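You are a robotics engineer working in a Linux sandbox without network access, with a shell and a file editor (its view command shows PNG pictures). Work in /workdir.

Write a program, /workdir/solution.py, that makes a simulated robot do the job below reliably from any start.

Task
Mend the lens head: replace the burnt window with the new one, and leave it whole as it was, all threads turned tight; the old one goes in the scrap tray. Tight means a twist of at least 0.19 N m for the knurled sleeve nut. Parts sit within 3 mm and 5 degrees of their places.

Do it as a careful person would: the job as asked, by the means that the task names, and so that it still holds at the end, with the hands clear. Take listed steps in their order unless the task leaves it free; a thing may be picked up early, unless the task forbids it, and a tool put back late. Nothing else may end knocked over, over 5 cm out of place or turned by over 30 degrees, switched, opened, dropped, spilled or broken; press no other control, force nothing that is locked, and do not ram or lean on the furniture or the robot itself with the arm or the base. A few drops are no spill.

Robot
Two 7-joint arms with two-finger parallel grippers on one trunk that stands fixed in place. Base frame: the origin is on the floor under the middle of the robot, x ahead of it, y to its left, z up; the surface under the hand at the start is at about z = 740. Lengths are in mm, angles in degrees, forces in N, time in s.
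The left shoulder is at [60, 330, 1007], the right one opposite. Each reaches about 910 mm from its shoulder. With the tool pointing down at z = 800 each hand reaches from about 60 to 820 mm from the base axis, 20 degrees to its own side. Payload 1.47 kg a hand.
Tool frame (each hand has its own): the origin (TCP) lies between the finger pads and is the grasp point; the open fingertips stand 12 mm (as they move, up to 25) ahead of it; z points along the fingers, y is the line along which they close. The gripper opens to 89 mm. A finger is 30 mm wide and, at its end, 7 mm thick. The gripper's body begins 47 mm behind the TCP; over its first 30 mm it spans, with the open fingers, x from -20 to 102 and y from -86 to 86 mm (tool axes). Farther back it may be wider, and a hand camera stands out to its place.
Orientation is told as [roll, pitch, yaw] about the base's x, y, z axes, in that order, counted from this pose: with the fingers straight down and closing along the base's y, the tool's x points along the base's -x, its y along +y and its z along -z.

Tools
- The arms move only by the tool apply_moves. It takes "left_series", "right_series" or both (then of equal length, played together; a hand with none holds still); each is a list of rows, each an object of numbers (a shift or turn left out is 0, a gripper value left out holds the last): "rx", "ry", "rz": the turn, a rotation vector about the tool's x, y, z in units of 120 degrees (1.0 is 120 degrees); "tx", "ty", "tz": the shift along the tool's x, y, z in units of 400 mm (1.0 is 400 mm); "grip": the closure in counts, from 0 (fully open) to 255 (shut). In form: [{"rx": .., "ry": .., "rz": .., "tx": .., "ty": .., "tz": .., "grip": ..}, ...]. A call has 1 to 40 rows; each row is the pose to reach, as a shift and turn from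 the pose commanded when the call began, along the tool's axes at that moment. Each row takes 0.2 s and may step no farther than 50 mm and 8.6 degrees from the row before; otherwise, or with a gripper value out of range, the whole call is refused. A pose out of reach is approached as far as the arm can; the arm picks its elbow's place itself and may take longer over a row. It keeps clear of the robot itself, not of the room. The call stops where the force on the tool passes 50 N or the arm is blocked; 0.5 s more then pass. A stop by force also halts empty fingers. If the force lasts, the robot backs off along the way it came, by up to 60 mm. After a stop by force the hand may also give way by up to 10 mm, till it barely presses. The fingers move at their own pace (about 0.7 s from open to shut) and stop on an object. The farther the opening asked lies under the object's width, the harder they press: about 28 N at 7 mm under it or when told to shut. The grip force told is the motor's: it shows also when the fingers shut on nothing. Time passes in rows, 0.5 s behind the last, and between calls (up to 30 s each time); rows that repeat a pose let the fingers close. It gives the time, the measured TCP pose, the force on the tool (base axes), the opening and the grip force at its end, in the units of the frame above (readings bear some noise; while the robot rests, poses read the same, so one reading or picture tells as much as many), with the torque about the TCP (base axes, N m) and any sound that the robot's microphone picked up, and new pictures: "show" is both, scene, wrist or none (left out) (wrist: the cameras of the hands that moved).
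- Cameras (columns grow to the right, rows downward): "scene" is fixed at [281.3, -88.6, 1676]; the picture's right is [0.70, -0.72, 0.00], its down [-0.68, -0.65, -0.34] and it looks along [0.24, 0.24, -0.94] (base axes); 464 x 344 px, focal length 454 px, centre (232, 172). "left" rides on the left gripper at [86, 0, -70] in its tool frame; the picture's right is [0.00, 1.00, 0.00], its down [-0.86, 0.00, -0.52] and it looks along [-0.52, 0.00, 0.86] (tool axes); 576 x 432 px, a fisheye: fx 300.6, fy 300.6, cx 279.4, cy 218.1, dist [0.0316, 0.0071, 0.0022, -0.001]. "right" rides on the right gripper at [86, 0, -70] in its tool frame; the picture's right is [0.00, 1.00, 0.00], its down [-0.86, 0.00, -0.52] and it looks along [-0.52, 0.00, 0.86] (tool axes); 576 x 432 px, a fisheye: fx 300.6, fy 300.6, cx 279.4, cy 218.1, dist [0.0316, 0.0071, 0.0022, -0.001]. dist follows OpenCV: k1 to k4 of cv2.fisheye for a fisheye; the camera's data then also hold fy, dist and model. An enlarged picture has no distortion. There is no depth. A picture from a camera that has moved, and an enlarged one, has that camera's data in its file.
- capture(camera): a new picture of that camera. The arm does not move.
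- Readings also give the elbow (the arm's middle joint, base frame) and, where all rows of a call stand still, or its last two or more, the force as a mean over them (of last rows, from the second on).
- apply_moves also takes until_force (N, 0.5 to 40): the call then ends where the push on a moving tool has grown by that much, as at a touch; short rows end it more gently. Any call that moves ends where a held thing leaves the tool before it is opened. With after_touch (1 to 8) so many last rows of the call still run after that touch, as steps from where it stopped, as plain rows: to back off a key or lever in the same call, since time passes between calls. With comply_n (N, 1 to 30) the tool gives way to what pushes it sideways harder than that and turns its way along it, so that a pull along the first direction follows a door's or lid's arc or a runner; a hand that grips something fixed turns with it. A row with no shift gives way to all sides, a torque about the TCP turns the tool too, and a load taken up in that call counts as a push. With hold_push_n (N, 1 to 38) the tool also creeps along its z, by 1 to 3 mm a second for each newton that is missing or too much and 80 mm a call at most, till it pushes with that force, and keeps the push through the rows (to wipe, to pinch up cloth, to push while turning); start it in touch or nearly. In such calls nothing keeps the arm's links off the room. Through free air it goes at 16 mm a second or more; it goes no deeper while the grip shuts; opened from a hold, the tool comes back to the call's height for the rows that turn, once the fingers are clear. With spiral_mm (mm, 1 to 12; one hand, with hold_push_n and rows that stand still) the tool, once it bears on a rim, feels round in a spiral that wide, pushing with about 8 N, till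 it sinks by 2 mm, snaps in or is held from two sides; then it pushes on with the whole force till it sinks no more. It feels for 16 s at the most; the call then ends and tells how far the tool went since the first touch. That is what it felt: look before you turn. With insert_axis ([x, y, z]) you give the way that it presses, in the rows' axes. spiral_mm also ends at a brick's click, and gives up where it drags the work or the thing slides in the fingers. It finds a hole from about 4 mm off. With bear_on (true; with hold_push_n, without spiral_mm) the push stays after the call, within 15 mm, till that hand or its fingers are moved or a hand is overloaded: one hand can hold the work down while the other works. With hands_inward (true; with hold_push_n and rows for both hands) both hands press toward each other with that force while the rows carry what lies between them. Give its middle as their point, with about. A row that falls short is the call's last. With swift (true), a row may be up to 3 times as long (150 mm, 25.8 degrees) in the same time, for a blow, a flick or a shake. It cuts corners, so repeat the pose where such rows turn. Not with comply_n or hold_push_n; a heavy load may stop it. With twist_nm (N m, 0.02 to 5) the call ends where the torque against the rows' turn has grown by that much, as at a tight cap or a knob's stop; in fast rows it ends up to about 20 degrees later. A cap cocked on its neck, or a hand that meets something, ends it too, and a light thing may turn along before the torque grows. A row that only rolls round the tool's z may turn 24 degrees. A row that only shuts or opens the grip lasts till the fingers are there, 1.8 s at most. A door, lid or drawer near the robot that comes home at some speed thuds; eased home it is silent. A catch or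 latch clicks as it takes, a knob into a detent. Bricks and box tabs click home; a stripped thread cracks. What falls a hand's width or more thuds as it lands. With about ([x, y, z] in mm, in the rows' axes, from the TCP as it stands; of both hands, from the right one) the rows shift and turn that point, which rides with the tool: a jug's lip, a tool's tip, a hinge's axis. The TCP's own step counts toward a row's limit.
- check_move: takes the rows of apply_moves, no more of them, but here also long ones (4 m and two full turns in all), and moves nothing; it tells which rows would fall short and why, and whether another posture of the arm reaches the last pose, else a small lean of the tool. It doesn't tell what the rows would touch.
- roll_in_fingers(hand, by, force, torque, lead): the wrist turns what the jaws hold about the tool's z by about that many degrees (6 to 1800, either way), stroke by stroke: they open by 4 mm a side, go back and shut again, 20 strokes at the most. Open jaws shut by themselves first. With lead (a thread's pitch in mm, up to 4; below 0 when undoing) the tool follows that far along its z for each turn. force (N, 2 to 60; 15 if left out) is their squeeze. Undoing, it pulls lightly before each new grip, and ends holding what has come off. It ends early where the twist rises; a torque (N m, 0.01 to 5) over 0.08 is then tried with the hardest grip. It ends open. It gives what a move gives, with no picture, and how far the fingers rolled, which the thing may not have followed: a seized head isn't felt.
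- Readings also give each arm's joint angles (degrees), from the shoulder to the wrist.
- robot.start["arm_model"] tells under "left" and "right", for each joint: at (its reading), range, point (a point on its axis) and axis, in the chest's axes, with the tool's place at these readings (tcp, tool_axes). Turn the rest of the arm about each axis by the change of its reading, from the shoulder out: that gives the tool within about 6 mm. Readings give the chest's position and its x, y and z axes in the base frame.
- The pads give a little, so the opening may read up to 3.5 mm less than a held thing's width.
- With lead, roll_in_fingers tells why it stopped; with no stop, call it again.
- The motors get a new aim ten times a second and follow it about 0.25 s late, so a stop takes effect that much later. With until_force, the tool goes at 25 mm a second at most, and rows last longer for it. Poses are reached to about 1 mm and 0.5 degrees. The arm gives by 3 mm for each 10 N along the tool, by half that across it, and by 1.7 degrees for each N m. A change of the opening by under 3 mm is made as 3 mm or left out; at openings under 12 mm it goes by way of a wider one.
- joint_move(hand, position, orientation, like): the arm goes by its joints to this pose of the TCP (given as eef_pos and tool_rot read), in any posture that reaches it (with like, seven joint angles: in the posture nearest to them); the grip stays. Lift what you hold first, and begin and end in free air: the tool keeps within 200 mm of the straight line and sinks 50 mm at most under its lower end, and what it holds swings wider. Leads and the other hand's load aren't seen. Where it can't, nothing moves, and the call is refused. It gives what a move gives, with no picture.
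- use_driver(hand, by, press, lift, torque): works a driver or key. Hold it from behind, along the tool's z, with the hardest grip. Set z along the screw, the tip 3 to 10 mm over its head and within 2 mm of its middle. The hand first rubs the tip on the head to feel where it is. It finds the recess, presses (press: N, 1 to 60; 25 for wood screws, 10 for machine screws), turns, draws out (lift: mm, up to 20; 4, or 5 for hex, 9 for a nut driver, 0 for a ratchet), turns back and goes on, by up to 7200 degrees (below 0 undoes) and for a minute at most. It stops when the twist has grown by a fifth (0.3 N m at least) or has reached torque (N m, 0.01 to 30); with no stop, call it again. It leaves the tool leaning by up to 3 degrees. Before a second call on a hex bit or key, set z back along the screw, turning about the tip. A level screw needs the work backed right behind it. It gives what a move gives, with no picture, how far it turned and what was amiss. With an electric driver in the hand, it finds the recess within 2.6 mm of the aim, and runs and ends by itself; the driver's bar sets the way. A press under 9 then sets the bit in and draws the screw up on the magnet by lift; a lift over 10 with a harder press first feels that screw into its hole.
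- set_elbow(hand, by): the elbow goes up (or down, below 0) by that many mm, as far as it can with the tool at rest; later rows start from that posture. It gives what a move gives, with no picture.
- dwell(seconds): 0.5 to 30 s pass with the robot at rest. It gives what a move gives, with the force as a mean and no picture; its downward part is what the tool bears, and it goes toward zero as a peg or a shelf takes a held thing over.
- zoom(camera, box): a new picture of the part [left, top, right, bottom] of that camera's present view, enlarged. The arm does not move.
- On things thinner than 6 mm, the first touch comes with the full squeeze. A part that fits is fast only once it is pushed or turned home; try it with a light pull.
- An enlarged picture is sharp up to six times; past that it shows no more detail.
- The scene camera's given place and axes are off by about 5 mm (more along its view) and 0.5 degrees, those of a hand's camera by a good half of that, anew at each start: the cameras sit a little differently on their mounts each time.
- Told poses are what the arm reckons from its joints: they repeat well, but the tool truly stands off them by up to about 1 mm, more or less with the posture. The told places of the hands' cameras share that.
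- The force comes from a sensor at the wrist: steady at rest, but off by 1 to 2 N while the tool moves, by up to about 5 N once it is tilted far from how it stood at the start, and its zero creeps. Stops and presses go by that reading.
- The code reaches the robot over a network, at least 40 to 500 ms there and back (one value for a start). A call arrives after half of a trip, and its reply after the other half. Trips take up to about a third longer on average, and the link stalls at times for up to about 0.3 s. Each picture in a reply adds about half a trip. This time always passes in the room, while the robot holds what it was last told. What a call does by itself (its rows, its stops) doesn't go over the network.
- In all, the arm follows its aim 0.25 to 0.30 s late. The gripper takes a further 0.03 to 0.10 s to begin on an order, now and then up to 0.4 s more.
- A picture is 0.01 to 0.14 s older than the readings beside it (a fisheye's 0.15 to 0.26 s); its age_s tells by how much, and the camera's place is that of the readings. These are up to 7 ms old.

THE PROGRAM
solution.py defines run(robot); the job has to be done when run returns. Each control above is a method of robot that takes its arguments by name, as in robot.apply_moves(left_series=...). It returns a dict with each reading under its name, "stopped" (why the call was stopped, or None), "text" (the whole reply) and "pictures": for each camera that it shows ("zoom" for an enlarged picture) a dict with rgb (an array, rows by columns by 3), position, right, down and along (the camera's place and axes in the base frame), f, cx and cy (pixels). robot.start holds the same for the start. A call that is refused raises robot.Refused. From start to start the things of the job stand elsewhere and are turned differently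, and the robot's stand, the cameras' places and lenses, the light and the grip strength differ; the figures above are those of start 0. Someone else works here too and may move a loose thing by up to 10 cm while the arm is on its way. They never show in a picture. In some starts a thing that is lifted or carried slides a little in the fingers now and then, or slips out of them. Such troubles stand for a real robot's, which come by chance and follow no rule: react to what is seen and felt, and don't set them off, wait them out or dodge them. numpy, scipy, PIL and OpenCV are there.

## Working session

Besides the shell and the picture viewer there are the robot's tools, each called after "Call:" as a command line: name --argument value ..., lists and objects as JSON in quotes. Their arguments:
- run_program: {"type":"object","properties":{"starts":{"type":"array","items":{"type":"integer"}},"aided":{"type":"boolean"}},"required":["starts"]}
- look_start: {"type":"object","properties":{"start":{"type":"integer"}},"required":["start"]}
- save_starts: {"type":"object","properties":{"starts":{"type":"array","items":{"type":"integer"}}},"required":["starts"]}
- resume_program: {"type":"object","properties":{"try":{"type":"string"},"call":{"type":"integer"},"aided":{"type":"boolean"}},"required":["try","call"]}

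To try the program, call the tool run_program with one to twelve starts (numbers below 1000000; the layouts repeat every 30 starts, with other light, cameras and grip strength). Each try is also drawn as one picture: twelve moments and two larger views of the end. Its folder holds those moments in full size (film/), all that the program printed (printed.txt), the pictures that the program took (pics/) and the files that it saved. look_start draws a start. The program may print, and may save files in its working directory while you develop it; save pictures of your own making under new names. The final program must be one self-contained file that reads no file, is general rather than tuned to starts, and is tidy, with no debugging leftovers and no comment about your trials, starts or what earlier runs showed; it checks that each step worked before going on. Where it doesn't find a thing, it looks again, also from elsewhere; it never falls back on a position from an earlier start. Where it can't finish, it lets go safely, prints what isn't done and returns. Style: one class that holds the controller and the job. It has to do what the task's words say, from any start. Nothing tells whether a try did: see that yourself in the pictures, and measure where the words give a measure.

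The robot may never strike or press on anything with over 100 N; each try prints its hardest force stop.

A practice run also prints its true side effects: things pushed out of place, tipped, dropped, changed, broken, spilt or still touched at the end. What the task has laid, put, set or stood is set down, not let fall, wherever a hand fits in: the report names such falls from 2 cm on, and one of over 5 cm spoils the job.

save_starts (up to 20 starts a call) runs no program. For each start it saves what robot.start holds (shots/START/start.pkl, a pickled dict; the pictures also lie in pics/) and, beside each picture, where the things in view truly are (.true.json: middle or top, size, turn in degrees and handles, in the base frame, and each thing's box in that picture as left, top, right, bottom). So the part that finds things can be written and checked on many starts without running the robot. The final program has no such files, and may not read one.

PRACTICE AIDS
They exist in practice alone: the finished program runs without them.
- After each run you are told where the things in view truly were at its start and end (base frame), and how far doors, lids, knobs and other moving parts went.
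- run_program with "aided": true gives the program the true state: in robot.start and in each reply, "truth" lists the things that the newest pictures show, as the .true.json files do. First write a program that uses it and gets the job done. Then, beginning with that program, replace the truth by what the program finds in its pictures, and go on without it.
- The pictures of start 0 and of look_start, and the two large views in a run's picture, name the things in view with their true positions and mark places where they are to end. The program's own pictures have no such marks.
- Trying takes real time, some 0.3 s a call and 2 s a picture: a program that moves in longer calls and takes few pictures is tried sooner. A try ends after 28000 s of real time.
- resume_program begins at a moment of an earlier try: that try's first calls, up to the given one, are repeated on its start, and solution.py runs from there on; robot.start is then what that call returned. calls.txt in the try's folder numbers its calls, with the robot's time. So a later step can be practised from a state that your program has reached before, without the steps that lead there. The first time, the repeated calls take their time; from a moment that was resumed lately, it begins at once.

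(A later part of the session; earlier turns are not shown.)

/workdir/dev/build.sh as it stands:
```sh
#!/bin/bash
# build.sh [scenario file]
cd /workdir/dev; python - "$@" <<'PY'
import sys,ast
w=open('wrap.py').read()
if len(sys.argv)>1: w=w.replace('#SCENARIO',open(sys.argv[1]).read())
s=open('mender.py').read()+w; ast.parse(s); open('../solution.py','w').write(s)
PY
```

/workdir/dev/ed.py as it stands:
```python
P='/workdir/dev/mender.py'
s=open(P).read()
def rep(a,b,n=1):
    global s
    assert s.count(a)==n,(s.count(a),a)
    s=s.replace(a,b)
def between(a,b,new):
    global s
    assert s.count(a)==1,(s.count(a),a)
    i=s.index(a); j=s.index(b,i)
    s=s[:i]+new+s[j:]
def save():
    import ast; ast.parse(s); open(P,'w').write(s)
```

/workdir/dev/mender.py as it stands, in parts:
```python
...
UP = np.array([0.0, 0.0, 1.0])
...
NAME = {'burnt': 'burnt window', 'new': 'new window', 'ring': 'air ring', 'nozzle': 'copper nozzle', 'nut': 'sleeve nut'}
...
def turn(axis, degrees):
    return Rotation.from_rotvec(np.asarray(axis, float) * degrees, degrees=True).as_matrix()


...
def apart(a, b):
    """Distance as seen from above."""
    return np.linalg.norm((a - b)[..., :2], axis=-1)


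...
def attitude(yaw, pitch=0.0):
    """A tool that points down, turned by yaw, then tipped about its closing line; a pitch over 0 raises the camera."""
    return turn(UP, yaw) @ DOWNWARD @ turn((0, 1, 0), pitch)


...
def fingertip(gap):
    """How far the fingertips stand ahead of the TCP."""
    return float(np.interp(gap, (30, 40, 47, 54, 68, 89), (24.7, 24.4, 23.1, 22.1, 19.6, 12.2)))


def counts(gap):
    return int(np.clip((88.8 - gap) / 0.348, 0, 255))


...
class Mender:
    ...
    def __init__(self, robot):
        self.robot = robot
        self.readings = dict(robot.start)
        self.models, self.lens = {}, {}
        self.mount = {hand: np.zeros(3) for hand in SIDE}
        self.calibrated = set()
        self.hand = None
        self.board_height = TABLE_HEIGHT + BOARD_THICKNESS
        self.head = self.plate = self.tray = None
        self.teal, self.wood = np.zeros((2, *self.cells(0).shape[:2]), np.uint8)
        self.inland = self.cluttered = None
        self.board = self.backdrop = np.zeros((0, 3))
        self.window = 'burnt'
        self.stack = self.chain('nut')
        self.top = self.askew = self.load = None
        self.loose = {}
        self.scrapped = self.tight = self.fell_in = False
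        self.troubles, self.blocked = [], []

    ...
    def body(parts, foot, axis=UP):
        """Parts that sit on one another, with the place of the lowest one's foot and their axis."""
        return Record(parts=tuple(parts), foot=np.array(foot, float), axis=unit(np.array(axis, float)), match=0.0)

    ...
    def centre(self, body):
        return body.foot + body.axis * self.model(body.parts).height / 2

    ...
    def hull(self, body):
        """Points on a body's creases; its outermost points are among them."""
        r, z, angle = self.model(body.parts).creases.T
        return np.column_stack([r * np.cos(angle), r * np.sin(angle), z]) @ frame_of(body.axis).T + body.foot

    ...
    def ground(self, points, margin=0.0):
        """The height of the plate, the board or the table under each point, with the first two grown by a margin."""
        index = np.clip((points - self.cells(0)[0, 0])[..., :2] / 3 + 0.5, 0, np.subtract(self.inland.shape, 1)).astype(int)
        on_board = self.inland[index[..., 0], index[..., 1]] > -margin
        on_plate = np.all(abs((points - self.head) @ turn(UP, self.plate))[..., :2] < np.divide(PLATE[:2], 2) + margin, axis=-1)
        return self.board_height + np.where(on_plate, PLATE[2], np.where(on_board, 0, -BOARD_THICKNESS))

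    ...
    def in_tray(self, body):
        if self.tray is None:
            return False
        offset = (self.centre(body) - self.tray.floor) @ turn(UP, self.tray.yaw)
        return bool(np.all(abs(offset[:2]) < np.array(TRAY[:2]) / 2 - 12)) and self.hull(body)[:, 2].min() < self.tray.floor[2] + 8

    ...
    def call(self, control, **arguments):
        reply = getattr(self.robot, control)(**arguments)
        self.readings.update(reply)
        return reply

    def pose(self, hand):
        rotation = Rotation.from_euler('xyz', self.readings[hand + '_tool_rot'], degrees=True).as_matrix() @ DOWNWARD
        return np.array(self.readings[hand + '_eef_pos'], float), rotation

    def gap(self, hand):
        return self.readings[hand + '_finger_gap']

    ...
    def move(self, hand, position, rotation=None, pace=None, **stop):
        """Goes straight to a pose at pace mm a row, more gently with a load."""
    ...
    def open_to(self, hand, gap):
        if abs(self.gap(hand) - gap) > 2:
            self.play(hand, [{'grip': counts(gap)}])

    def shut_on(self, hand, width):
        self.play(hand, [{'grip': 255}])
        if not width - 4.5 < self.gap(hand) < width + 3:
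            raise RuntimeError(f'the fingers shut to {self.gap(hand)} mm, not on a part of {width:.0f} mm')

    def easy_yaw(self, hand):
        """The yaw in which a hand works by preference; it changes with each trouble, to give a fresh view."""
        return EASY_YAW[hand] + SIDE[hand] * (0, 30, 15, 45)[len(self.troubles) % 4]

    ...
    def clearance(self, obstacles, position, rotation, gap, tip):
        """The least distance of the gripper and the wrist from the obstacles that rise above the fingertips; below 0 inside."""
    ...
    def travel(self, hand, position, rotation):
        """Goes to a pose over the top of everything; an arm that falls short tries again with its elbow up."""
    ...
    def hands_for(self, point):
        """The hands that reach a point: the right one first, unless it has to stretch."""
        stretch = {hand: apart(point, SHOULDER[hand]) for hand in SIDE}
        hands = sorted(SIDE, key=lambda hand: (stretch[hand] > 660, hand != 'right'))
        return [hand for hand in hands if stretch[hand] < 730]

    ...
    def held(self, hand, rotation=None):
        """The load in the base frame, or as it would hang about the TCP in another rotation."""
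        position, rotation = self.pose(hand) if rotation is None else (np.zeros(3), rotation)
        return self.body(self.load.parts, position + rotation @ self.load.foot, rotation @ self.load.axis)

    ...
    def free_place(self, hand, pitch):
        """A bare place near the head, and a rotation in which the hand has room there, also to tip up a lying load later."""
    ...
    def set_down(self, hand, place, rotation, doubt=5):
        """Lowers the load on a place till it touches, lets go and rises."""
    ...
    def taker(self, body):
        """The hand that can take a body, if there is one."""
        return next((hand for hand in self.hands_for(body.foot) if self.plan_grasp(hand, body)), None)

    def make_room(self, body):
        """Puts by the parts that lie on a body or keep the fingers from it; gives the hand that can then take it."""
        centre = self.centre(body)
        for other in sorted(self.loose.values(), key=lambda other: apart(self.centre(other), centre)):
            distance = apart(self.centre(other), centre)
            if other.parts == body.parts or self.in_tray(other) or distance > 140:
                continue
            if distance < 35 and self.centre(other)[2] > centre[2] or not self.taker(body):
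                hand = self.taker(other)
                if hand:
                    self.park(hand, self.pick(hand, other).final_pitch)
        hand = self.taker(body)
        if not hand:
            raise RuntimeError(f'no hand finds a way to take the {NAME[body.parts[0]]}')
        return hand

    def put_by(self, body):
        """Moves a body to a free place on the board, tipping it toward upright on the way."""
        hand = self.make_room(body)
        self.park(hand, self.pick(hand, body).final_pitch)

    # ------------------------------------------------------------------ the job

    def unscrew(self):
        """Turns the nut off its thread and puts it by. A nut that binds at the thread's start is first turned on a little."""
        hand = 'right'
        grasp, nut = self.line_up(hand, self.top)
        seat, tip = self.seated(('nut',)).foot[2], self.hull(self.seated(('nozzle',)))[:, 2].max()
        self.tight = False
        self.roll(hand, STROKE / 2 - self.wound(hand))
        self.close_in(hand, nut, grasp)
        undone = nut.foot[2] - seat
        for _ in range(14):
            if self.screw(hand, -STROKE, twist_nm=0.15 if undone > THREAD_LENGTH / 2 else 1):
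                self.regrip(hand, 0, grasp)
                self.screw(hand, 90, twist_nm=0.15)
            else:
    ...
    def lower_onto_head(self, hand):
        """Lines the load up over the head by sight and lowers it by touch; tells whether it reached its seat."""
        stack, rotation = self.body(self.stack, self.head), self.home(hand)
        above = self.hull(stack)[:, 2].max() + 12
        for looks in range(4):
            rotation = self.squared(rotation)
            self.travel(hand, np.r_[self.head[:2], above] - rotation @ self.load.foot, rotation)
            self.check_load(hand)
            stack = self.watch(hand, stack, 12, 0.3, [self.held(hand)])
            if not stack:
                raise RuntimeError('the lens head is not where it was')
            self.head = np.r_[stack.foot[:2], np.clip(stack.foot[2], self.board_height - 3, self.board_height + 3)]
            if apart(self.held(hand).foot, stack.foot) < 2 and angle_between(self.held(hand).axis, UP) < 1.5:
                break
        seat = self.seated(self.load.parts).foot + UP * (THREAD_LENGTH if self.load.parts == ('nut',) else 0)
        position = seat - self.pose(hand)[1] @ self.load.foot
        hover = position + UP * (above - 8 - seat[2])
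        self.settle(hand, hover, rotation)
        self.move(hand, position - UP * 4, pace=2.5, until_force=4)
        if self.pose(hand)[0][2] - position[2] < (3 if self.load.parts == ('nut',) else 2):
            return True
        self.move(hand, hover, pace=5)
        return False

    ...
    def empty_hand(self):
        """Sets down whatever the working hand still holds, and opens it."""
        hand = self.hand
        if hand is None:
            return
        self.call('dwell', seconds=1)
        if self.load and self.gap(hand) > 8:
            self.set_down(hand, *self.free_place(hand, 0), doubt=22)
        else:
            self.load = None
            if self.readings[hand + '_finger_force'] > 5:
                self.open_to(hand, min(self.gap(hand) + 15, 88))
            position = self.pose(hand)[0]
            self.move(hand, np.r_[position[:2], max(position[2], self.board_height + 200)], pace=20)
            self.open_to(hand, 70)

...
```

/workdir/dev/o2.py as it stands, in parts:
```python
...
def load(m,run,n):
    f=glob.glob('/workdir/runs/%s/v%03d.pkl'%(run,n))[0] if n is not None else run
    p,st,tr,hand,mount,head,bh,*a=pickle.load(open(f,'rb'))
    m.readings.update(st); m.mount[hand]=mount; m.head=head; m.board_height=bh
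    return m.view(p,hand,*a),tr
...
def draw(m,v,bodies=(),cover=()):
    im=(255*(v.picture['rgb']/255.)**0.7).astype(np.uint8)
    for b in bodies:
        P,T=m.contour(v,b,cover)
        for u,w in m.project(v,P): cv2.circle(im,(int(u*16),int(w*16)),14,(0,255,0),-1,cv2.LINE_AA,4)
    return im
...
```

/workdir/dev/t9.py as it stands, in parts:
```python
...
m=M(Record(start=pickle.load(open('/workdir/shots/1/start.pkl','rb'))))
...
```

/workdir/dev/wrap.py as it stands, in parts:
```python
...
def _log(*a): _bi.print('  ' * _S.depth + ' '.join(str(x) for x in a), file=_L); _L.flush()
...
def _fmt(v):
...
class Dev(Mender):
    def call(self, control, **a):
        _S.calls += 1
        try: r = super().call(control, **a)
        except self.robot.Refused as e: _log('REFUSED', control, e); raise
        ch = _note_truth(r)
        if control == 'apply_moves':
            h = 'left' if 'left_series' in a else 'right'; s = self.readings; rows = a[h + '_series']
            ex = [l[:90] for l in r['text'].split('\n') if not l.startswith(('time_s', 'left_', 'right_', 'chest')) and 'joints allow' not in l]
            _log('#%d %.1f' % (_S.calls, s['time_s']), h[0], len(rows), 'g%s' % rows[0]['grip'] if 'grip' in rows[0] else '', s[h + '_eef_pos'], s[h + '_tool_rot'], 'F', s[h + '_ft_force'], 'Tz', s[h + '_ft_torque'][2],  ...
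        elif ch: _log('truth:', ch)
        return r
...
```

```bash
cd /workdir/dev; cp mender.py mender_v6.py; python - <<'EOF'
from ed import *
rep("self.top = self.askew = self.load = None\n","self.top = self.askew = self.load = self.grip = None\n")
rep("""        self.play(hand, [{'grip': 255}])
        if not width - 4.5 < self.gap(hand) < width + 3:
            raise RuntimeError(f'the fingers shut to {self.gap(hand)} mm, not on a part of {width:.0f} mm')
""","""        self.play(hand, [{'grip': 255}])
        self.grip = self.gap(hand)
        if not width - 4.5 < self.grip < width + 3:
            raise RuntimeError(f'the fingers shut to {self.grip} mm, not on a part of {width:.0f} mm')
""")
rep("""        hand = self.taker(body)
        if not hand:
            raise RuntimeError(f'no hand finds a way to take the {NAME[body.parts[0]]}')
        return hand
""","""        hand = self.taker(body)
        if not hand:
            if body.parts in self.loose and body.parts != self.askew:
                self.drag_clear(self.hands_for(body.foot)[0], body)
            raise RuntimeError(f'no hand found a way to take the {NAME[body.parts[0]]} where it lay')
        return hand

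    def drag_clear(self, hand, body):
        \"\"\"Draws a body a little way into the open, with the fingertips resting on its top.\"\"\"
        points, obstacles = self.hull(body), self.obstacles(body.parts)
        standing = obstacles[obstacles[:, 2] > points[:, 2].min() + 6]
        position = points[points[:, 2] > points[:, 2].max() - 2].mean(0) + UP * fingertip(10)
        shifts = [35 * turn(UP, way)[:, 0] for way in range(0, 360, 15)]
        shifts = [shift for shift in shifts if self.ground(position + shift, -25) >= self.board_height]
        rotations = [attitude(self.easy_yaw(hand) + step) for step in range(0, 360, 15)]
        room = [min(self.clearance(np.vstack([obstacles, self.backdrop]), position, rotation, 10, 35), 15) for rotation in rotations]
        if not shifts or max(room) < 3:
            return
        self.travel(hand, position + UP * 25, rotations[np.argmax(room)])
        self.open_to(hand, 10)
        if self.move(hand, position - UP * 6, pace=2, until_force=2):
            shift = max(shifts, key=lambda shift: apart(standing, self.centre(body) + shift).min())
            self.move(hand, self.pose(hand)[0] + shift, pace=2, hold_push_n=4)
        self.move(hand, self.pose(hand)[0] + UP * 40, pace=10)
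""")
rep("""        self.move(hand, position - UP * 4, pace=2.5, until_force=4)
        if self.pose(hand)[0][2] - position[2] < (3 if self.load.parts == ('nut',) else 2):
            return True
""","""        home = position[2] + (3 if self.load.parts == ('nut',) else 2)
        self.move(hand, position - UP * 4, pace=2.5, until_force=4)
        if home <= self.pose(hand)[0][2] < home + 6:
            self.call('apply_moves', **{hand + '_series': [{'tz': 0.0}] * 2}, hold_push_n=6, spiral_mm=4)
        if self.pose(hand)[0][2] < home:
            return True
""")
rep("""        self.call('dwell', seconds=1)
        if self.load and self.gap(hand) > 8:
            self.set_down(hand, *self.free_place(hand, 0), doubt=22)
        else:
            self.load = None
            if self.readings""","""        self.call('dwell', seconds=1)
        if self.load and self.gap(hand) < self.grip - 4:
            self.load.foot[2] += 15
            if self.gap(hand) < 8 or self.move(hand, self.pose(hand)[0] - UP * 5, pace=2, until_force=3):
                self.load = None
        if self.load:
            self.set_down(hand, *self.free_place(hand, 0), doubt=22)
        else:
            if self.readings""")
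rep('''"""Sets down whatever the working hand still holds, and opens it."""''','''"""Sets down what the working hand still holds, and opens it. A load that has sunk in the fingers may rest already."""''')
save()
EOF
cat > scen7.py <<'EOF'
import os, re
def hooks(m):
    n = int(re.search(r'start(\d+)', os.getcwd())[1]); rng = np.random.default_rng(n); kind = n % 3
    st = Record(bias=None, k=0)
    lower, check, plan, play, drag = m.lower_onto_head, m.check_load, m.plan_grasp, m.play, m.drag_clear
    if kind == 0:   # a sideways error in seating
        def lower_onto_head(hand):
            a = rng.uniform(0, 6.28); st.bias = rng.uniform(1.5, 3.5) * np.array([np.cos(a), np.sin(a), 0]) * (1 if st.k < 6 else 0); st.k += 1; _log('BIAS', st.bias)
            try: return lower(hand)
            finally: st.bias = None
        def check_load(hand):
            check(hand)
            if st.bias is not None: m.load.foot = m.load.foot + st.bias
        m.lower_onto_head, m.check_load = lower_onto_head, check_load
    if kind == 1:   # no grasp for a loose part, once each; the first lifts are dropped to give odd poses
        done = set(); draw = m.draw_off
        def plan_grasp(hand, body):
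            if body.parts in m.loose and body.parts not in done and not m.in_tray(body) and body.parts != m.askew: return None
            return plan(hand, body)
        def drag_clear(hand, body):
            done.add(body.parts); _log('DRAG', _fmt(body)); return drag(hand, body)
        room = m.make_room
        def make_room(body):
            if body.parts in m.loose and body.parts not in done:
                drag_clear(m.hands_for(body.foot)[0], body); raise RuntimeError('dragged %s' % (body.parts,))
            return room(body)
        def draw_off(hand, body, *a):
            ok = draw(hand, body, *a)
            if ok:
                st.k += 1
                if st.k in (1, 2, 3) and rng.random() < 0.75:
                    a = rng.uniform(0, 6.28); p = m.pose(hand)[0]; m.move(hand, np.r_[p[:2], 950])
                    m.move(hand, np.r_[m.head[:2] + np.array([-abs(np.cos(a)) * 52, np.sin(a) * 72]), 930]); _log('DROP', _fmt(m.held(hand)))
                    m.call('apply_moves', **{hand + '_series': [{'grip': 0}]}); m.load = None; raise RuntimeError('dropped on purpose %d' % st.k)
            return ok
        m.make_room, m.draw_off = make_room, draw_off
    if kind == 2:   # the load sinks out of the fingers just over its seat, and they shut again
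        settle = m.settle; seen = set()
        def settle2(hand, position, rotation):
            settle(hand, position, rotation)
            if m.load and m.load.parts not in seen and m.load.parts != ('nut',):
                seen.add(m.load.parts); _log('SINK', m.load.parts)
                m.call('apply_moves', **{hand + '_series': [{'grip': counts(50)}]}); m.call('apply_moves', **{hand + '_series': [{'grip': 255}]})
                raise RuntimeError('sunk on purpose %s' % (m.load.parts,))
        m.settle = settle2
EOF
./build.sh scen7.py; grep -n "l\[:90\]" wrap.py | head -2; sed -i 's/ex = \[l\[:90\]/ex = [l[:300 if "spiral_mm" in a else 90]/' wrap.py; ./build.sh scen7.py; cd ..; python -c "import ast;ast.parse(open('solution.py').read())"
```

```text
43:            ex = [l[:90] for l in r['text'].split('\n') if not l.startswith(('time_s', 'left_', 'right_', 'chest')) and 'joints allow' not in l]
```

Call:
run_program --starts '[129,132,135,138,130,133,136,139,151,131,134,137]' --aided true

```text
start 129: the program ran to its end; ended at 390 s after 242 calls; force stops 0; side effects: none; picture: runs/024_start129/film.png
truly, at the start (base frame, mm): new window middle [508.0, -240.0, 761.0], turned -125.0 degrees; copper nozzle middle [567.0, -20.0, 868.0], turned -90.0 degrees; knurled sleeve nut middle [567.0, -20.0, 840.0], turned -90.0 degrees; scrap tray top [577.0, 225.0, 756.0], turned -90.0 degrees; scrap tray middle [577.0, 225.0, 766.0], turned -90.0 degrees; lens head middle [567.0, -20.0, 791.0], turned -90.0 degrees; teal kit board middle [532.0, -20.0, 746.0], turned -90.0 degrees
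truly, at the end (base frame, mm): copper nozzle middle [568.0, -20.0, 868.0], turned -90.0 degrees; knurled sleeve nut middle [567.0, -20.0, 840.0], turned -38.0 degrees; burnt window middle [578.0, 224.0, 765.0], turned -90.0 degrees; scrap tray top [577.0, 225.0, 756.0], turned -90.0 degrees; scrap tray middle [577.0, 225.0, 766.0], turned -90.0 degrees
The lens head is mended.

start 132: the program ran to its end; ended at 414 s after 236 calls; force stops 0; side effects: none; picture: runs/024_start132/film.png
truly, at the start (base frame, mm): new window middle [506.0, -263.0, 761.0], turned -161.0 degrees; copper nozzle middle [567.0, -20.0, 868.0], turned -90.0 degrees; knurled sleeve nut middle [567.0, -20.0, 840.0], turned -90.0 degrees; scrap tray top [577.0, 225.0, 756.0], turned -90.0 degrees; lens head middle [567.0, -20.0, 791.0], turned -90.0 degrees; scrap tray middle [577.0, 225.0, 766.0], turned -90.0 degrees; teal kit board middle [532.0, -20.0, 746.0], turned -90.0 degrees
truly, at the end (base frame, mm): copper nozzle middle [568.0, -19.0, 868.0], turned -90.0 degrees; knurled sleeve nut middle [567.0, -20.0, 840.0], turned -42.0 degrees; burnt window middle [578.0, 224.0, 765.0], turned -90.0 degrees; scrap tray top [577.0, 225.0, 756.0], turned -90.0 degrees; scrap tray middle [577.0, 225.0, 766.0], turned -90.0 degrees
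The lens head is mended.

start 135: the program ran to its end; ended at 424 s after 253 calls; force stops 0; side effects: none; picture: runs/024_start135/film.png
truly, at the start (base frame, mm): new window middle [491.0, -226.0, 761.0], turned 12.0 degrees; copper nozzle middle [517.0, -20.0, 868.0], turned -90.0 degrees; knurled sleeve nut middle [517.0, -20.0, 840.0], turned -90.0 degrees; scrap tray top [527.0, 225.0, 756.0], turned -90.0 degrees; lens head middle [517.0, -20.0, 791.0], turned -90.0 degrees; teal kit board middle [482.0, -20.0, 746.0], turned -90.0 degrees; scrap tray middle [527.0, 225.0, 766.0], turned -90.0 degrees
truly, at the end (base frame, mm): copper nozzle middle [518.0, -20.0, 868.0], turned -122.0 degrees; knurled sleeve nut middle [517.0, -20.0, 840.0], turned -40.0 degrees; burnt window middle [528.0, 225.0, 765.0], turned -89.0 degrees; scrap tray top [527.0, 225.0, 756.0], turned -90.0 degrees; scrap tray middle [527.0, 225.0, 766.0], turned -90.0 degrees
The lens head is mended.

start 138: the program ran to its end; ended at 461 s after 312 calls; force stops 0; side effects: none; picture: runs/024_start138/film.png
truly, at the start (base frame, mm): new window middle [398.0, -198.0, 761.0], turned -174.0 degrees; copper nozzle middle [417.0, 30.0, 868.0], turned -90.0 degrees; knurled sleeve nut middle [417.0, 30.0, 840.0], turned -90.0 degrees; scrap tray top [427.0, 275.0, 756.0], turned -90.0 degrees; scrap tray middle [427.0, 275.0, 766.0], turned -90.0 degrees; lens head middle [417.0, 30.0, 791.0], turned -90.0 degrees; teal kit board middle [382.0, 30.0, 746.0], turned -90.0 degrees; lens head leaflet middle [632.0, -5.0, 873.0], turned -91.0 degrees
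truly, at the end (base frame, mm): copper nozzle middle [417.0, 30.0, 868.0], turned -91.0 degrees; knurled sleeve nut middle [417.0, 31.0, 840.0], turned -89.0 degrees; burnt window middle [428.0, 274.0, 765.0], turned -89.0 degrees; scrap tray top [427.0, 275.0, 756.0], turned -90.0 degrees; scrap tray middle [427.0, 275.0, 766.0], turned -90.0 degrees; blue t-shirt middle [593.0, -471.0, 786.0], its own corners (two of the hem, then the upper outer ends) [[636.0, -373.0, 742.0], [618.0, -405.0, 741.0], [554.0, -374.0, 771.0], [568.0, -375.0, 744.0]], the middle of its top edge [572.0, -529.0, 819.0], 12% lying open
Taking stock again: the sleeve nut does not go onto its seat
The lens head is mended.

start 130: the program ran to its end; ended at 943 s after 476 calls; force stops 0; side effects: none; picture: runs/024_start130/film.png
truly, at the start (base frame, mm): new window middle [493.0, -86.0, 761.0], turned 121.0 degrees; copper nozzle middle [517.0, 80.0, 868.0], turned -90.0 degrees; knurled sleeve nut middle [517.0, 80.0, 840.0], turned -90.0 degrees; scrap tray top [527.0, 325.0, 756.0], turned -90.0 degrees; scrap tray middle [527.0, 325.0, 766.0], turned -90.0 degrees; lens head middle [517.0, 80.0, 791.0], turned -90.0 degrees; teal kit board middle [482.0, 80.0, 746.0], turned -90.0 degrees
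truly, at the end (base frame, mm): new window middle [518.0, 80.0, 834.0], turned 121.0 degrees; air ring middle [518.0, 80.0, 847.0], turned -163.0 degrees; copper nozzle middle [518.0, 80.0, 868.0], turned 179.0 degrees; knurled sleeve nut middle [518.0, 80.0, 840.0], turned -105.0 degrees; burnt window middle [528.0, 324.0, 765.0], turned -90.0 degrees; scrap tray top [527.0, 325.0, 756.0], turned -90.0 degrees; scrap tray middle [527.0, 325.0, 766.0], turned -90.0 degrees
Taking stock again: dropped on purpose 1
Taking stock again: dropped on purpose 2
Taking stock again: dragged ('new',)
Taking stock again: dragged ('ring', 'nozzle')
Taking stock again: the air ring is not to be found
Taking stock again: dragged ('nozzle',)
Taking stock again: dragged ('ring',)
Taking stock again: dragged ('nut',)
The lens head is mended.

start 133: the program ran to its end; ended at 901 s after 511 calls; force stops 0; side effects: none; picture: runs/024_start133/film.png
truly, at the start (base frame, mm): new window middle [435.0, -159.0, 761.0], turned -77.0 degrees; copper nozzle middle [517.0, -20.0, 868.0], turned -90.0 degrees; knurled sleeve nut middle [517.0, -20.0, 840.0], turned -90.0 degrees; scrap tray top [527.0, 225.0, 756.0], turned -90.0 degrees; scrap tray middle [527.0, 225.0, 766.0], turned -90.0 degrees; lens head middle [517.0, -20.0, 791.0], turned -90.0 degrees; teal kit board middle [482.0, -20.0, 746.0], turned -90.0 degrees
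truly, at the end (base frame, mm): copper nozzle middle [518.0, -20.0, 868.0], turned -78.0 degrees; knurled sleeve nut middle [518.0, -20.0, 840.0], turned 4.0 degrees; burnt window middle [529.0, 224.0, 765.0], turned -88.0 degrees; scrap tray top [527.0, 225.0, 756.0], turned -90.0 degrees; scrap tray middle [527.0, 225.0, 766.0], turned -90.0 degrees
Taking stock again: the right hand was stopped: stopped in row 4 (right hand): the held thing left the tool; t
Taking stock again: dropped on purpose 3
Taking stock again: dragged ('new',)
Taking stock again: dragged ('ring', 'nozzle')
Taking stock again: dragged ('ring',)
Taking stock again: the right hand was stopped: stopped in row 6 (right hand): the held thing left the tool; t
Taking stock again: dragged ('nozzle',)
Taking stock again: no hand found a way to take the copper nozzle where it lay
Taking stock again: dragged ('nut',)
The lens head is mended.

start 136: the program ran to its end; ended at 2303 s after 958 calls; force stops 0; side effects: lh nut on the floor; picture: runs/024_start136/film.png
truly, at the start (base frame, mm): new window middle [522.0, -188.0, 761.0], turned -95.0 degrees; copper nozzle middle [517.0, -70.0, 868.0], turned -90.0 degrees; knurled sleeve nut middle [517.0, -70.0, 840.0], turned -90.0 degrees; scrap tray top [527.0, 175.0, 756.0], turned -90.0 degrees; lens head middle [517.0, -70.0, 791.0], turned -90.0 degrees; teal kit board middle [482.0, -70.0, 746.0], turned -90.0 degrees; scrap tray middle [527.0, 175.0, 766.0], turned -90.0 degrees
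truly, at the end (base frame, mm): new window middle [517.0, -69.0, 834.0], turned 4.0 degrees; air ring middle [517.0, -69.0, 847.0], turned -114.0 degrees; copper nozzle middle [517.0, -69.0, 868.0], turned -114.0 degrees; burnt window middle [527.0, 174.0, 765.0], turned -90.0 degrees; scrap tray top [527.0, 175.0, 756.0], turned -90.0 degrees; scrap tray middle [527.0, 175.0, 766.0], turned -90.0 degrees
Taking stock again: dropped on purpose 1
Taking stock again: dropped on purpose 2
Taking stock again: dragged ('new',)
Taking stock again: dragged ('ring', 'nozzle')
Taking stock again: dragged ('nozzle',)
Taking stock again: the sleeve nut is not to be found
Taking stock again: the sleeve nut is not to be found
Taking stock again: dragged ('nut',)
Taking stock again: the sleeve nut is not to be found
Taking stock again: the sleeve nut is not to be found
Taking stock again: the sleeve nut is not to be found
Taking stock again: the sleeve nut is not to be found
Not done: the head is not whole; the sleeve nut is not tightened on the new window

start 139: the program ran to its end; ended at 3609 s after 1558 calls; force stops 0; side effects: lh nut is still touched; picture: runs/024_start139/film.png
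truly, at the start (base frame, mm): new window middle [418.0, -367.0, 761.0], turned 93.0 degrees; copper nozzle middle [417.0, -70.0, 868.0], turned -90.0 degrees; knurled sleeve nut middle [417.0, -70.0, 840.0], turned -90.0 degrees; scrap tray top [427.0, 175.0, 756.0], turned -90.0 degrees; scrap tray middle [427.0, 175.0, 766.0], turned -90.0 degrees; lens head middle [417.0, -70.0, 791.0], turned -90.0 degrees; teal kit board middle [382.0, -70.0, 746.0], turned -90.0 degrees; lens head leaflet middle [696.0, -98.0, 873.0], turned -98.0 degrees
truly, at the end (base frame, mm): new window middle [417.0, -70.0, 834.0], turned 91.0 degrees; air ring middle [417.0, -70.0, 847.0], turned -154.0 degrees; copper nozzle middle [418.0, -70.0, 868.0], turned -177.0 degrees; knurled sleeve nut middle [149.0, -216.0, 766.0], turned -97.0 degrees; burnt window middle [429.0, 174.0, 765.0], turned -92.0 degrees; scrap tray top [427.0, 175.0, 756.0], turned -90.0 degrees; scrap tray middle [427.0, 175.0, 766.0], turned -90.0 degrees; blue t-shirt middle [594.0, -571.0, 786.0], its own corners (two of the hem, then the upper outer ends) [[636.0, -473.0, 742.0], [618.0, -505.0, 741.0], [554.0, -474.0, 771.0], [568.0, -475.0, 744.0]], the middle of its top edge [572.0, -629.0, 819.0], 12% lying open; lens head middle [417.0, -70.0, 791.0], turned -90.0 degrees; teal kit board middle [382.0, -70.0, 746.0], turned -90.0 degrees
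Taking stock again: dropped on purpose 1
Taking stock again: dropped on purpose 2
Taking stock again: dragged ('new',)
Taking stock again: dragged ('ring', 'nozzle')
Taking stock again: dragged ('ring',)
Taking stock again: the right hand does not reach its pose
Taking stock again: dragged ('nozzle',)
Taking stock again: the sleeve nut is not to be found
Taking stock again: the sleeve nut is not to be found
Taking stock again: dragged ('nut',)
Taking stock again: the sleeve nut is not to be found
Taking stock again: the sleeve nut is not where it was
Taking stock again: the sleeve nut is not to be found
Taking stock again: the sleeve nut is not to be found
Taking stock again: the sleeve nut is not to be found
Taking stock again: the sleeve nut is not where it was
Taking stock again: the sleeve nut is not to be found
Taking stock again: the sleeve nut is not to be found
Taking stock again: the sleeve nut is not to be found
Taking stock again: the sleeve nut is not where it was
Taking stock again: the sleeve nut is not to be found
Not done: the head is not whole; the sleeve nut is not tightened on the new window

start 151: the program ran to its end; ended at 1096 s after 591 calls; force stops 0; side effects: none; picture: runs/024_start151/film.png
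truly, at the start (base frame, mm): new window middle [482.0, -236.0, 761.0], turned 150.0 degrees; copper nozzle middle [467.0, 30.0, 868.0], turned -90.0 degrees; knurled sleeve nut middle [467.0, 30.0, 840.0], turned -90.0 degrees; scrap tray top [477.0, 275.0, 756.0], turned -90.0 degrees; scrap tray middle [477.0, 275.0, 766.0], turned -90.0 degrees; lens head middle [467.0, 30.0, 791.0], turned -90.0 degrees; teal kit board middle [432.0, 30.0, 746.0], turned -90.0 degrees; lens head leaflet middle [756.0, 63.0, 873.0], turned -86.0 degrees
truly, at the end (base frame, mm): copper nozzle middle [466.0, 30.0, 868.0], turned 35.0 degrees; knurled sleeve nut middle [467.0, 30.0, 840.0], turned -166.0 degrees; burnt window middle [478.0, 273.0, 765.0], turned 156.0 degrees; scrap tray top [477.0, 275.0, 756.0], turned -90.0 degrees; scrap tray middle [477.0, 275.0, 766.0], turned -90.0 degrees; blue t-shirt middle [643.0, -471.0, 786.0], its own corners (two of the hem, then the upper outer ends) [[686.0, -373.0, 742.0], [668.0, -405.0, 741.0], [604.0, -374.0, 771.0], [618.0, -375.0, 744.0]], the middle of its top edge [622.0, -529.0, 819.0], 12% lying open
Taking stock again: dropped on purpose 1
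Taking stock again: dropped on purpose 2
Taking stock again: dropped on purpose 3
Taking stock again: dragged ('burnt',)
Taking stock again: dragged ('new',)
Taking stock again: dragged ('ring', 'nozzle')
Taking stock again: dragged ('ring',)
Taking stock again: dragged ('nozzle',)
Taking stock again: no hand found a way to take the copper nozzle where it lay
Taking stock again: the right hand does not reach its pose
Taking stock again: the part touched nothing where it was to go
The lens head is mended.

start 131: the program ran to its end; ended at 3209 s after 1520 calls; force stops 0; side effects: none; picture: runs/024_start131/film.png
truly, at the start (base frame, mm): new window middle [487.0, -205.0, 761.0], turned 18.0 degrees; copper nozzle middle [517.0, -70.0, 868.0], turned -90.0 degrees; knurled sleeve nut middle [517.0, -70.0, 840.0], turned -90.0 degrees; scrap tray top [527.0, 175.0, 756.0], turned -90.0 degrees; lens head middle [517.0, -70.0, 791.0], turned -90.0 degrees; teal kit board middle [482.0, -70.0, 746.0], turned -90.0 degrees; scrap tray middle [527.0, 175.0, 766.0], turned -90.0 degrees; lens head leaflet middle [754.0, -50.0, 873.0], turned -80.0 degrees
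truly, at the end (base frame, mm): new window middle [406.0, 33.0, 761.0], turned -17.0 degrees; air ring middle [406.0, 33.0, 774.0], turned -121.0 degrees; copper nozzle middle [409.0, -167.0, 770.0], turned -75.0 degrees; knurled sleeve nut middle [399.0, -76.0, 777.0], turned -30.0 degrees; burnt window middle [528.0, 174.0, 765.0], turned -91.0 degrees; scrap tray top [527.0, 175.0, 756.0], turned -90.0 degrees; scrap tray middle [527.0, 175.0, 766.0], turned -90.0 degrees
Taking stock again: sunk on purpose ('new',)
Taking stock again: sunk on purpose ('ring', 'nozzle')
Taking stock again: the new window is not in the fingers as it was
Taking stock again: the new window is not where it was
Taking stock again: the new window is not where it was
Taking stock again: no hand found a way to take the new window where it lay
Taking stock again: no hand found a way to take the new window where it lay
Taking stock again: the new window is not where it was
Taking stock again: the fingers shut to 0.0 mm, not on a part of 41 mm
Taking stock again: the new window is not to be found
Taking stock again: the new window does not keep still
Taking stock again: the new window is not where it was
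Taking stock again: the new window is not where it was
Taking stock again: the new window does not keep still
Taking stock again: the new window does not keep still
Taking stock again: the new window does not keep still
Taking stock again: the fingers met something on the way to the new window
Taking stock again: something is in the way where the part was to go
Taking stock again: the new window is not where it was
Taking stock again: the new window is not where it was
Taking stock again: the new window does not keep still
Not done: the new window is not in the head; the head is not whole; the sleeve nut is not tightened on the new

start 134: the program ran to its end; ended at 3372 s after 1324 calls; force stops 0; side effects: none; picture: runs/024_start134/film.png
truly, at the start (base frame, mm): new window middle [412.0, -381.0, 761.0], turned -46.0 degrees; copper nozzle middle [467.0, -120.0, 868.0], turned -90.0 degrees; knurled sleeve nut middle [467.0, -120.0, 840.0], turned -90.0 degrees; scrap tray top [477.0, 125.0, 756.0], turned -90.0 degrees; scrap tray middle [477.0, 125.0, 766.0], turned -90.0 degrees; lens head middle [467.0, -120.0, 791.0], turned -90.0 degrees; teal kit board middle [432.0, -120.0, 746.0], turned -90.0 degrees; lens head leaflet middle [754.0, -105.0, 873.0], turned -84.0 degrees
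truly, at the end (base frame, mm): new window middle [356.0, -205.0, 761.0], turned -64.0 degrees; air ring middle [356.0, -205.0, 774.0], turned -136.0 degrees; copper nozzle middle [362.0, -26.0, 770.0], turned -103.0 degrees; knurled sleeve nut middle [353.0, -107.0, 777.0], turned -57.0 degrees; burnt window middle [478.0, 125.0, 765.0], turned -90.0 degrees; scrap tray top [477.0, 125.0, 756.0], turned -90.0 degrees; lens head middle [468.0, -119.0, 791.0], turned -90.0 degrees; scrap tray middle [477.0, 125.0, 766.0], turned -90.0 degrees; teal kit board middle [432.0, -120.0, 746.0], turned -90.0 degrees
Taking stock again: sunk on purpose ('new',)
Taking stock again: sunk on purpose ('ring', 'nozzle')
Taking stock again: what sits on the head is not to be made out
Taking stock again: what sits on the head is not to be made out
Taking stock again: the new window is not in the fingers as it was
Taking stock again: the right hand finds no way to take the new window
Taking stock again: the new window does not keep still
Taking stock again: the new window is not where it was
Taking stock again: the new window is not where it was
Taking stock again: the new window does not keep still
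Taking stock again: the new window does not keep still
Taking stock again: the new window does not keep still
Taking stock again: the new window is not where it was
Taking stock again: the new window is not to be found
Taking stock again: the right hand does not reach its pose
Taking stock again: the new window does not keep still
Taking stock again: the new window is not where it was
Taking stock again: no hand found a way to take the new window where it lay
Taking stock again: no hand found a way to take the new window where it lay
Taking stock again: the new window does not keep still
Taking stock again: the fingers shut to 0.0 mm, not on a part of 41 mm
Not done: the new window is not in the head; the head is not whole; the sleeve nut is not tightened on the new

start 137: the program ran to its end; ended at 294 s after 202 calls; force stops 0; side effects: none; picture: runs/024_start137/film.png
truly, at the start (base frame, mm): new window middle [449.0, -155.0, 761.0], turned 99.0 degrees; copper nozzle middle [467.0, 80.0, 868.0], turned -90.0 degrees; knurled sleeve nut middle [467.0, 80.0, 840.0], turned -90.0 degrees; scrap tray top [477.0, 325.0, 756.0], turned -90.0 degrees; lens head middle [467.0, 80.0, 791.0], turned -90.0 degrees; teal kit board middle [432.0, 80.0, 746.0], turned -90.0 degrees; scrap tray middle [477.0, 325.0, 766.0], turned -90.0 degrees; lens head leaflet middle [709.0, 66.0, 873.0], turned -96.0 degrees
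truly, at the end (base frame, mm): new window middle [467.0, 81.0, 834.0], turned 101.0 degrees; air ring middle [467.0, 80.0, 847.0], turned -90.0 degrees; copper nozzle middle [463.0, -59.0, 770.0], turned -41.0 degrees; knurled sleeve nut middle [355.0, 49.0, 777.0], turned -82.0 degrees; burnt window middle [477.0, 322.0, 765.0], turned -90.0 degrees; scrap tray top [477.0, 325.0, 756.0], turned -90.0 degrees; scrap tray middle [477.0, 325.0, 766.0], turned -90.0 degrees; blue t-shirt middle [643.0, -421.0, 786.0], its own corners (two of the hem, then the upper outer ends) [[686.0, -323.0, 742.0], [668.0, -355.0, 741.0], [604.0, -324.0, 771.0], [618.0, -325.0, 744.0]], the middle of its top edge [622.0, -479.0, 819.0], 12% lying open; lens head middle [467.0, 80.0, 791.0], turned -90.0 degrees; teal kit board middle [432.0, 80.0, 746.0], turned -90.0 degrees
Taking stock again: sunk on purpose ('new',)
Taking stock again: sunk on purpose ('ring', 'nozzle')
Taking stock again: what sits on the head is not to be made out
Taking stock again: what sits on the head is not to be made out
Taking stock again: what sits on the head is not to be made out
Taking stock again: what sits on the head is not to be made out
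Not done: the head is not whole; the sleeve nut is not tightened on the new window
```

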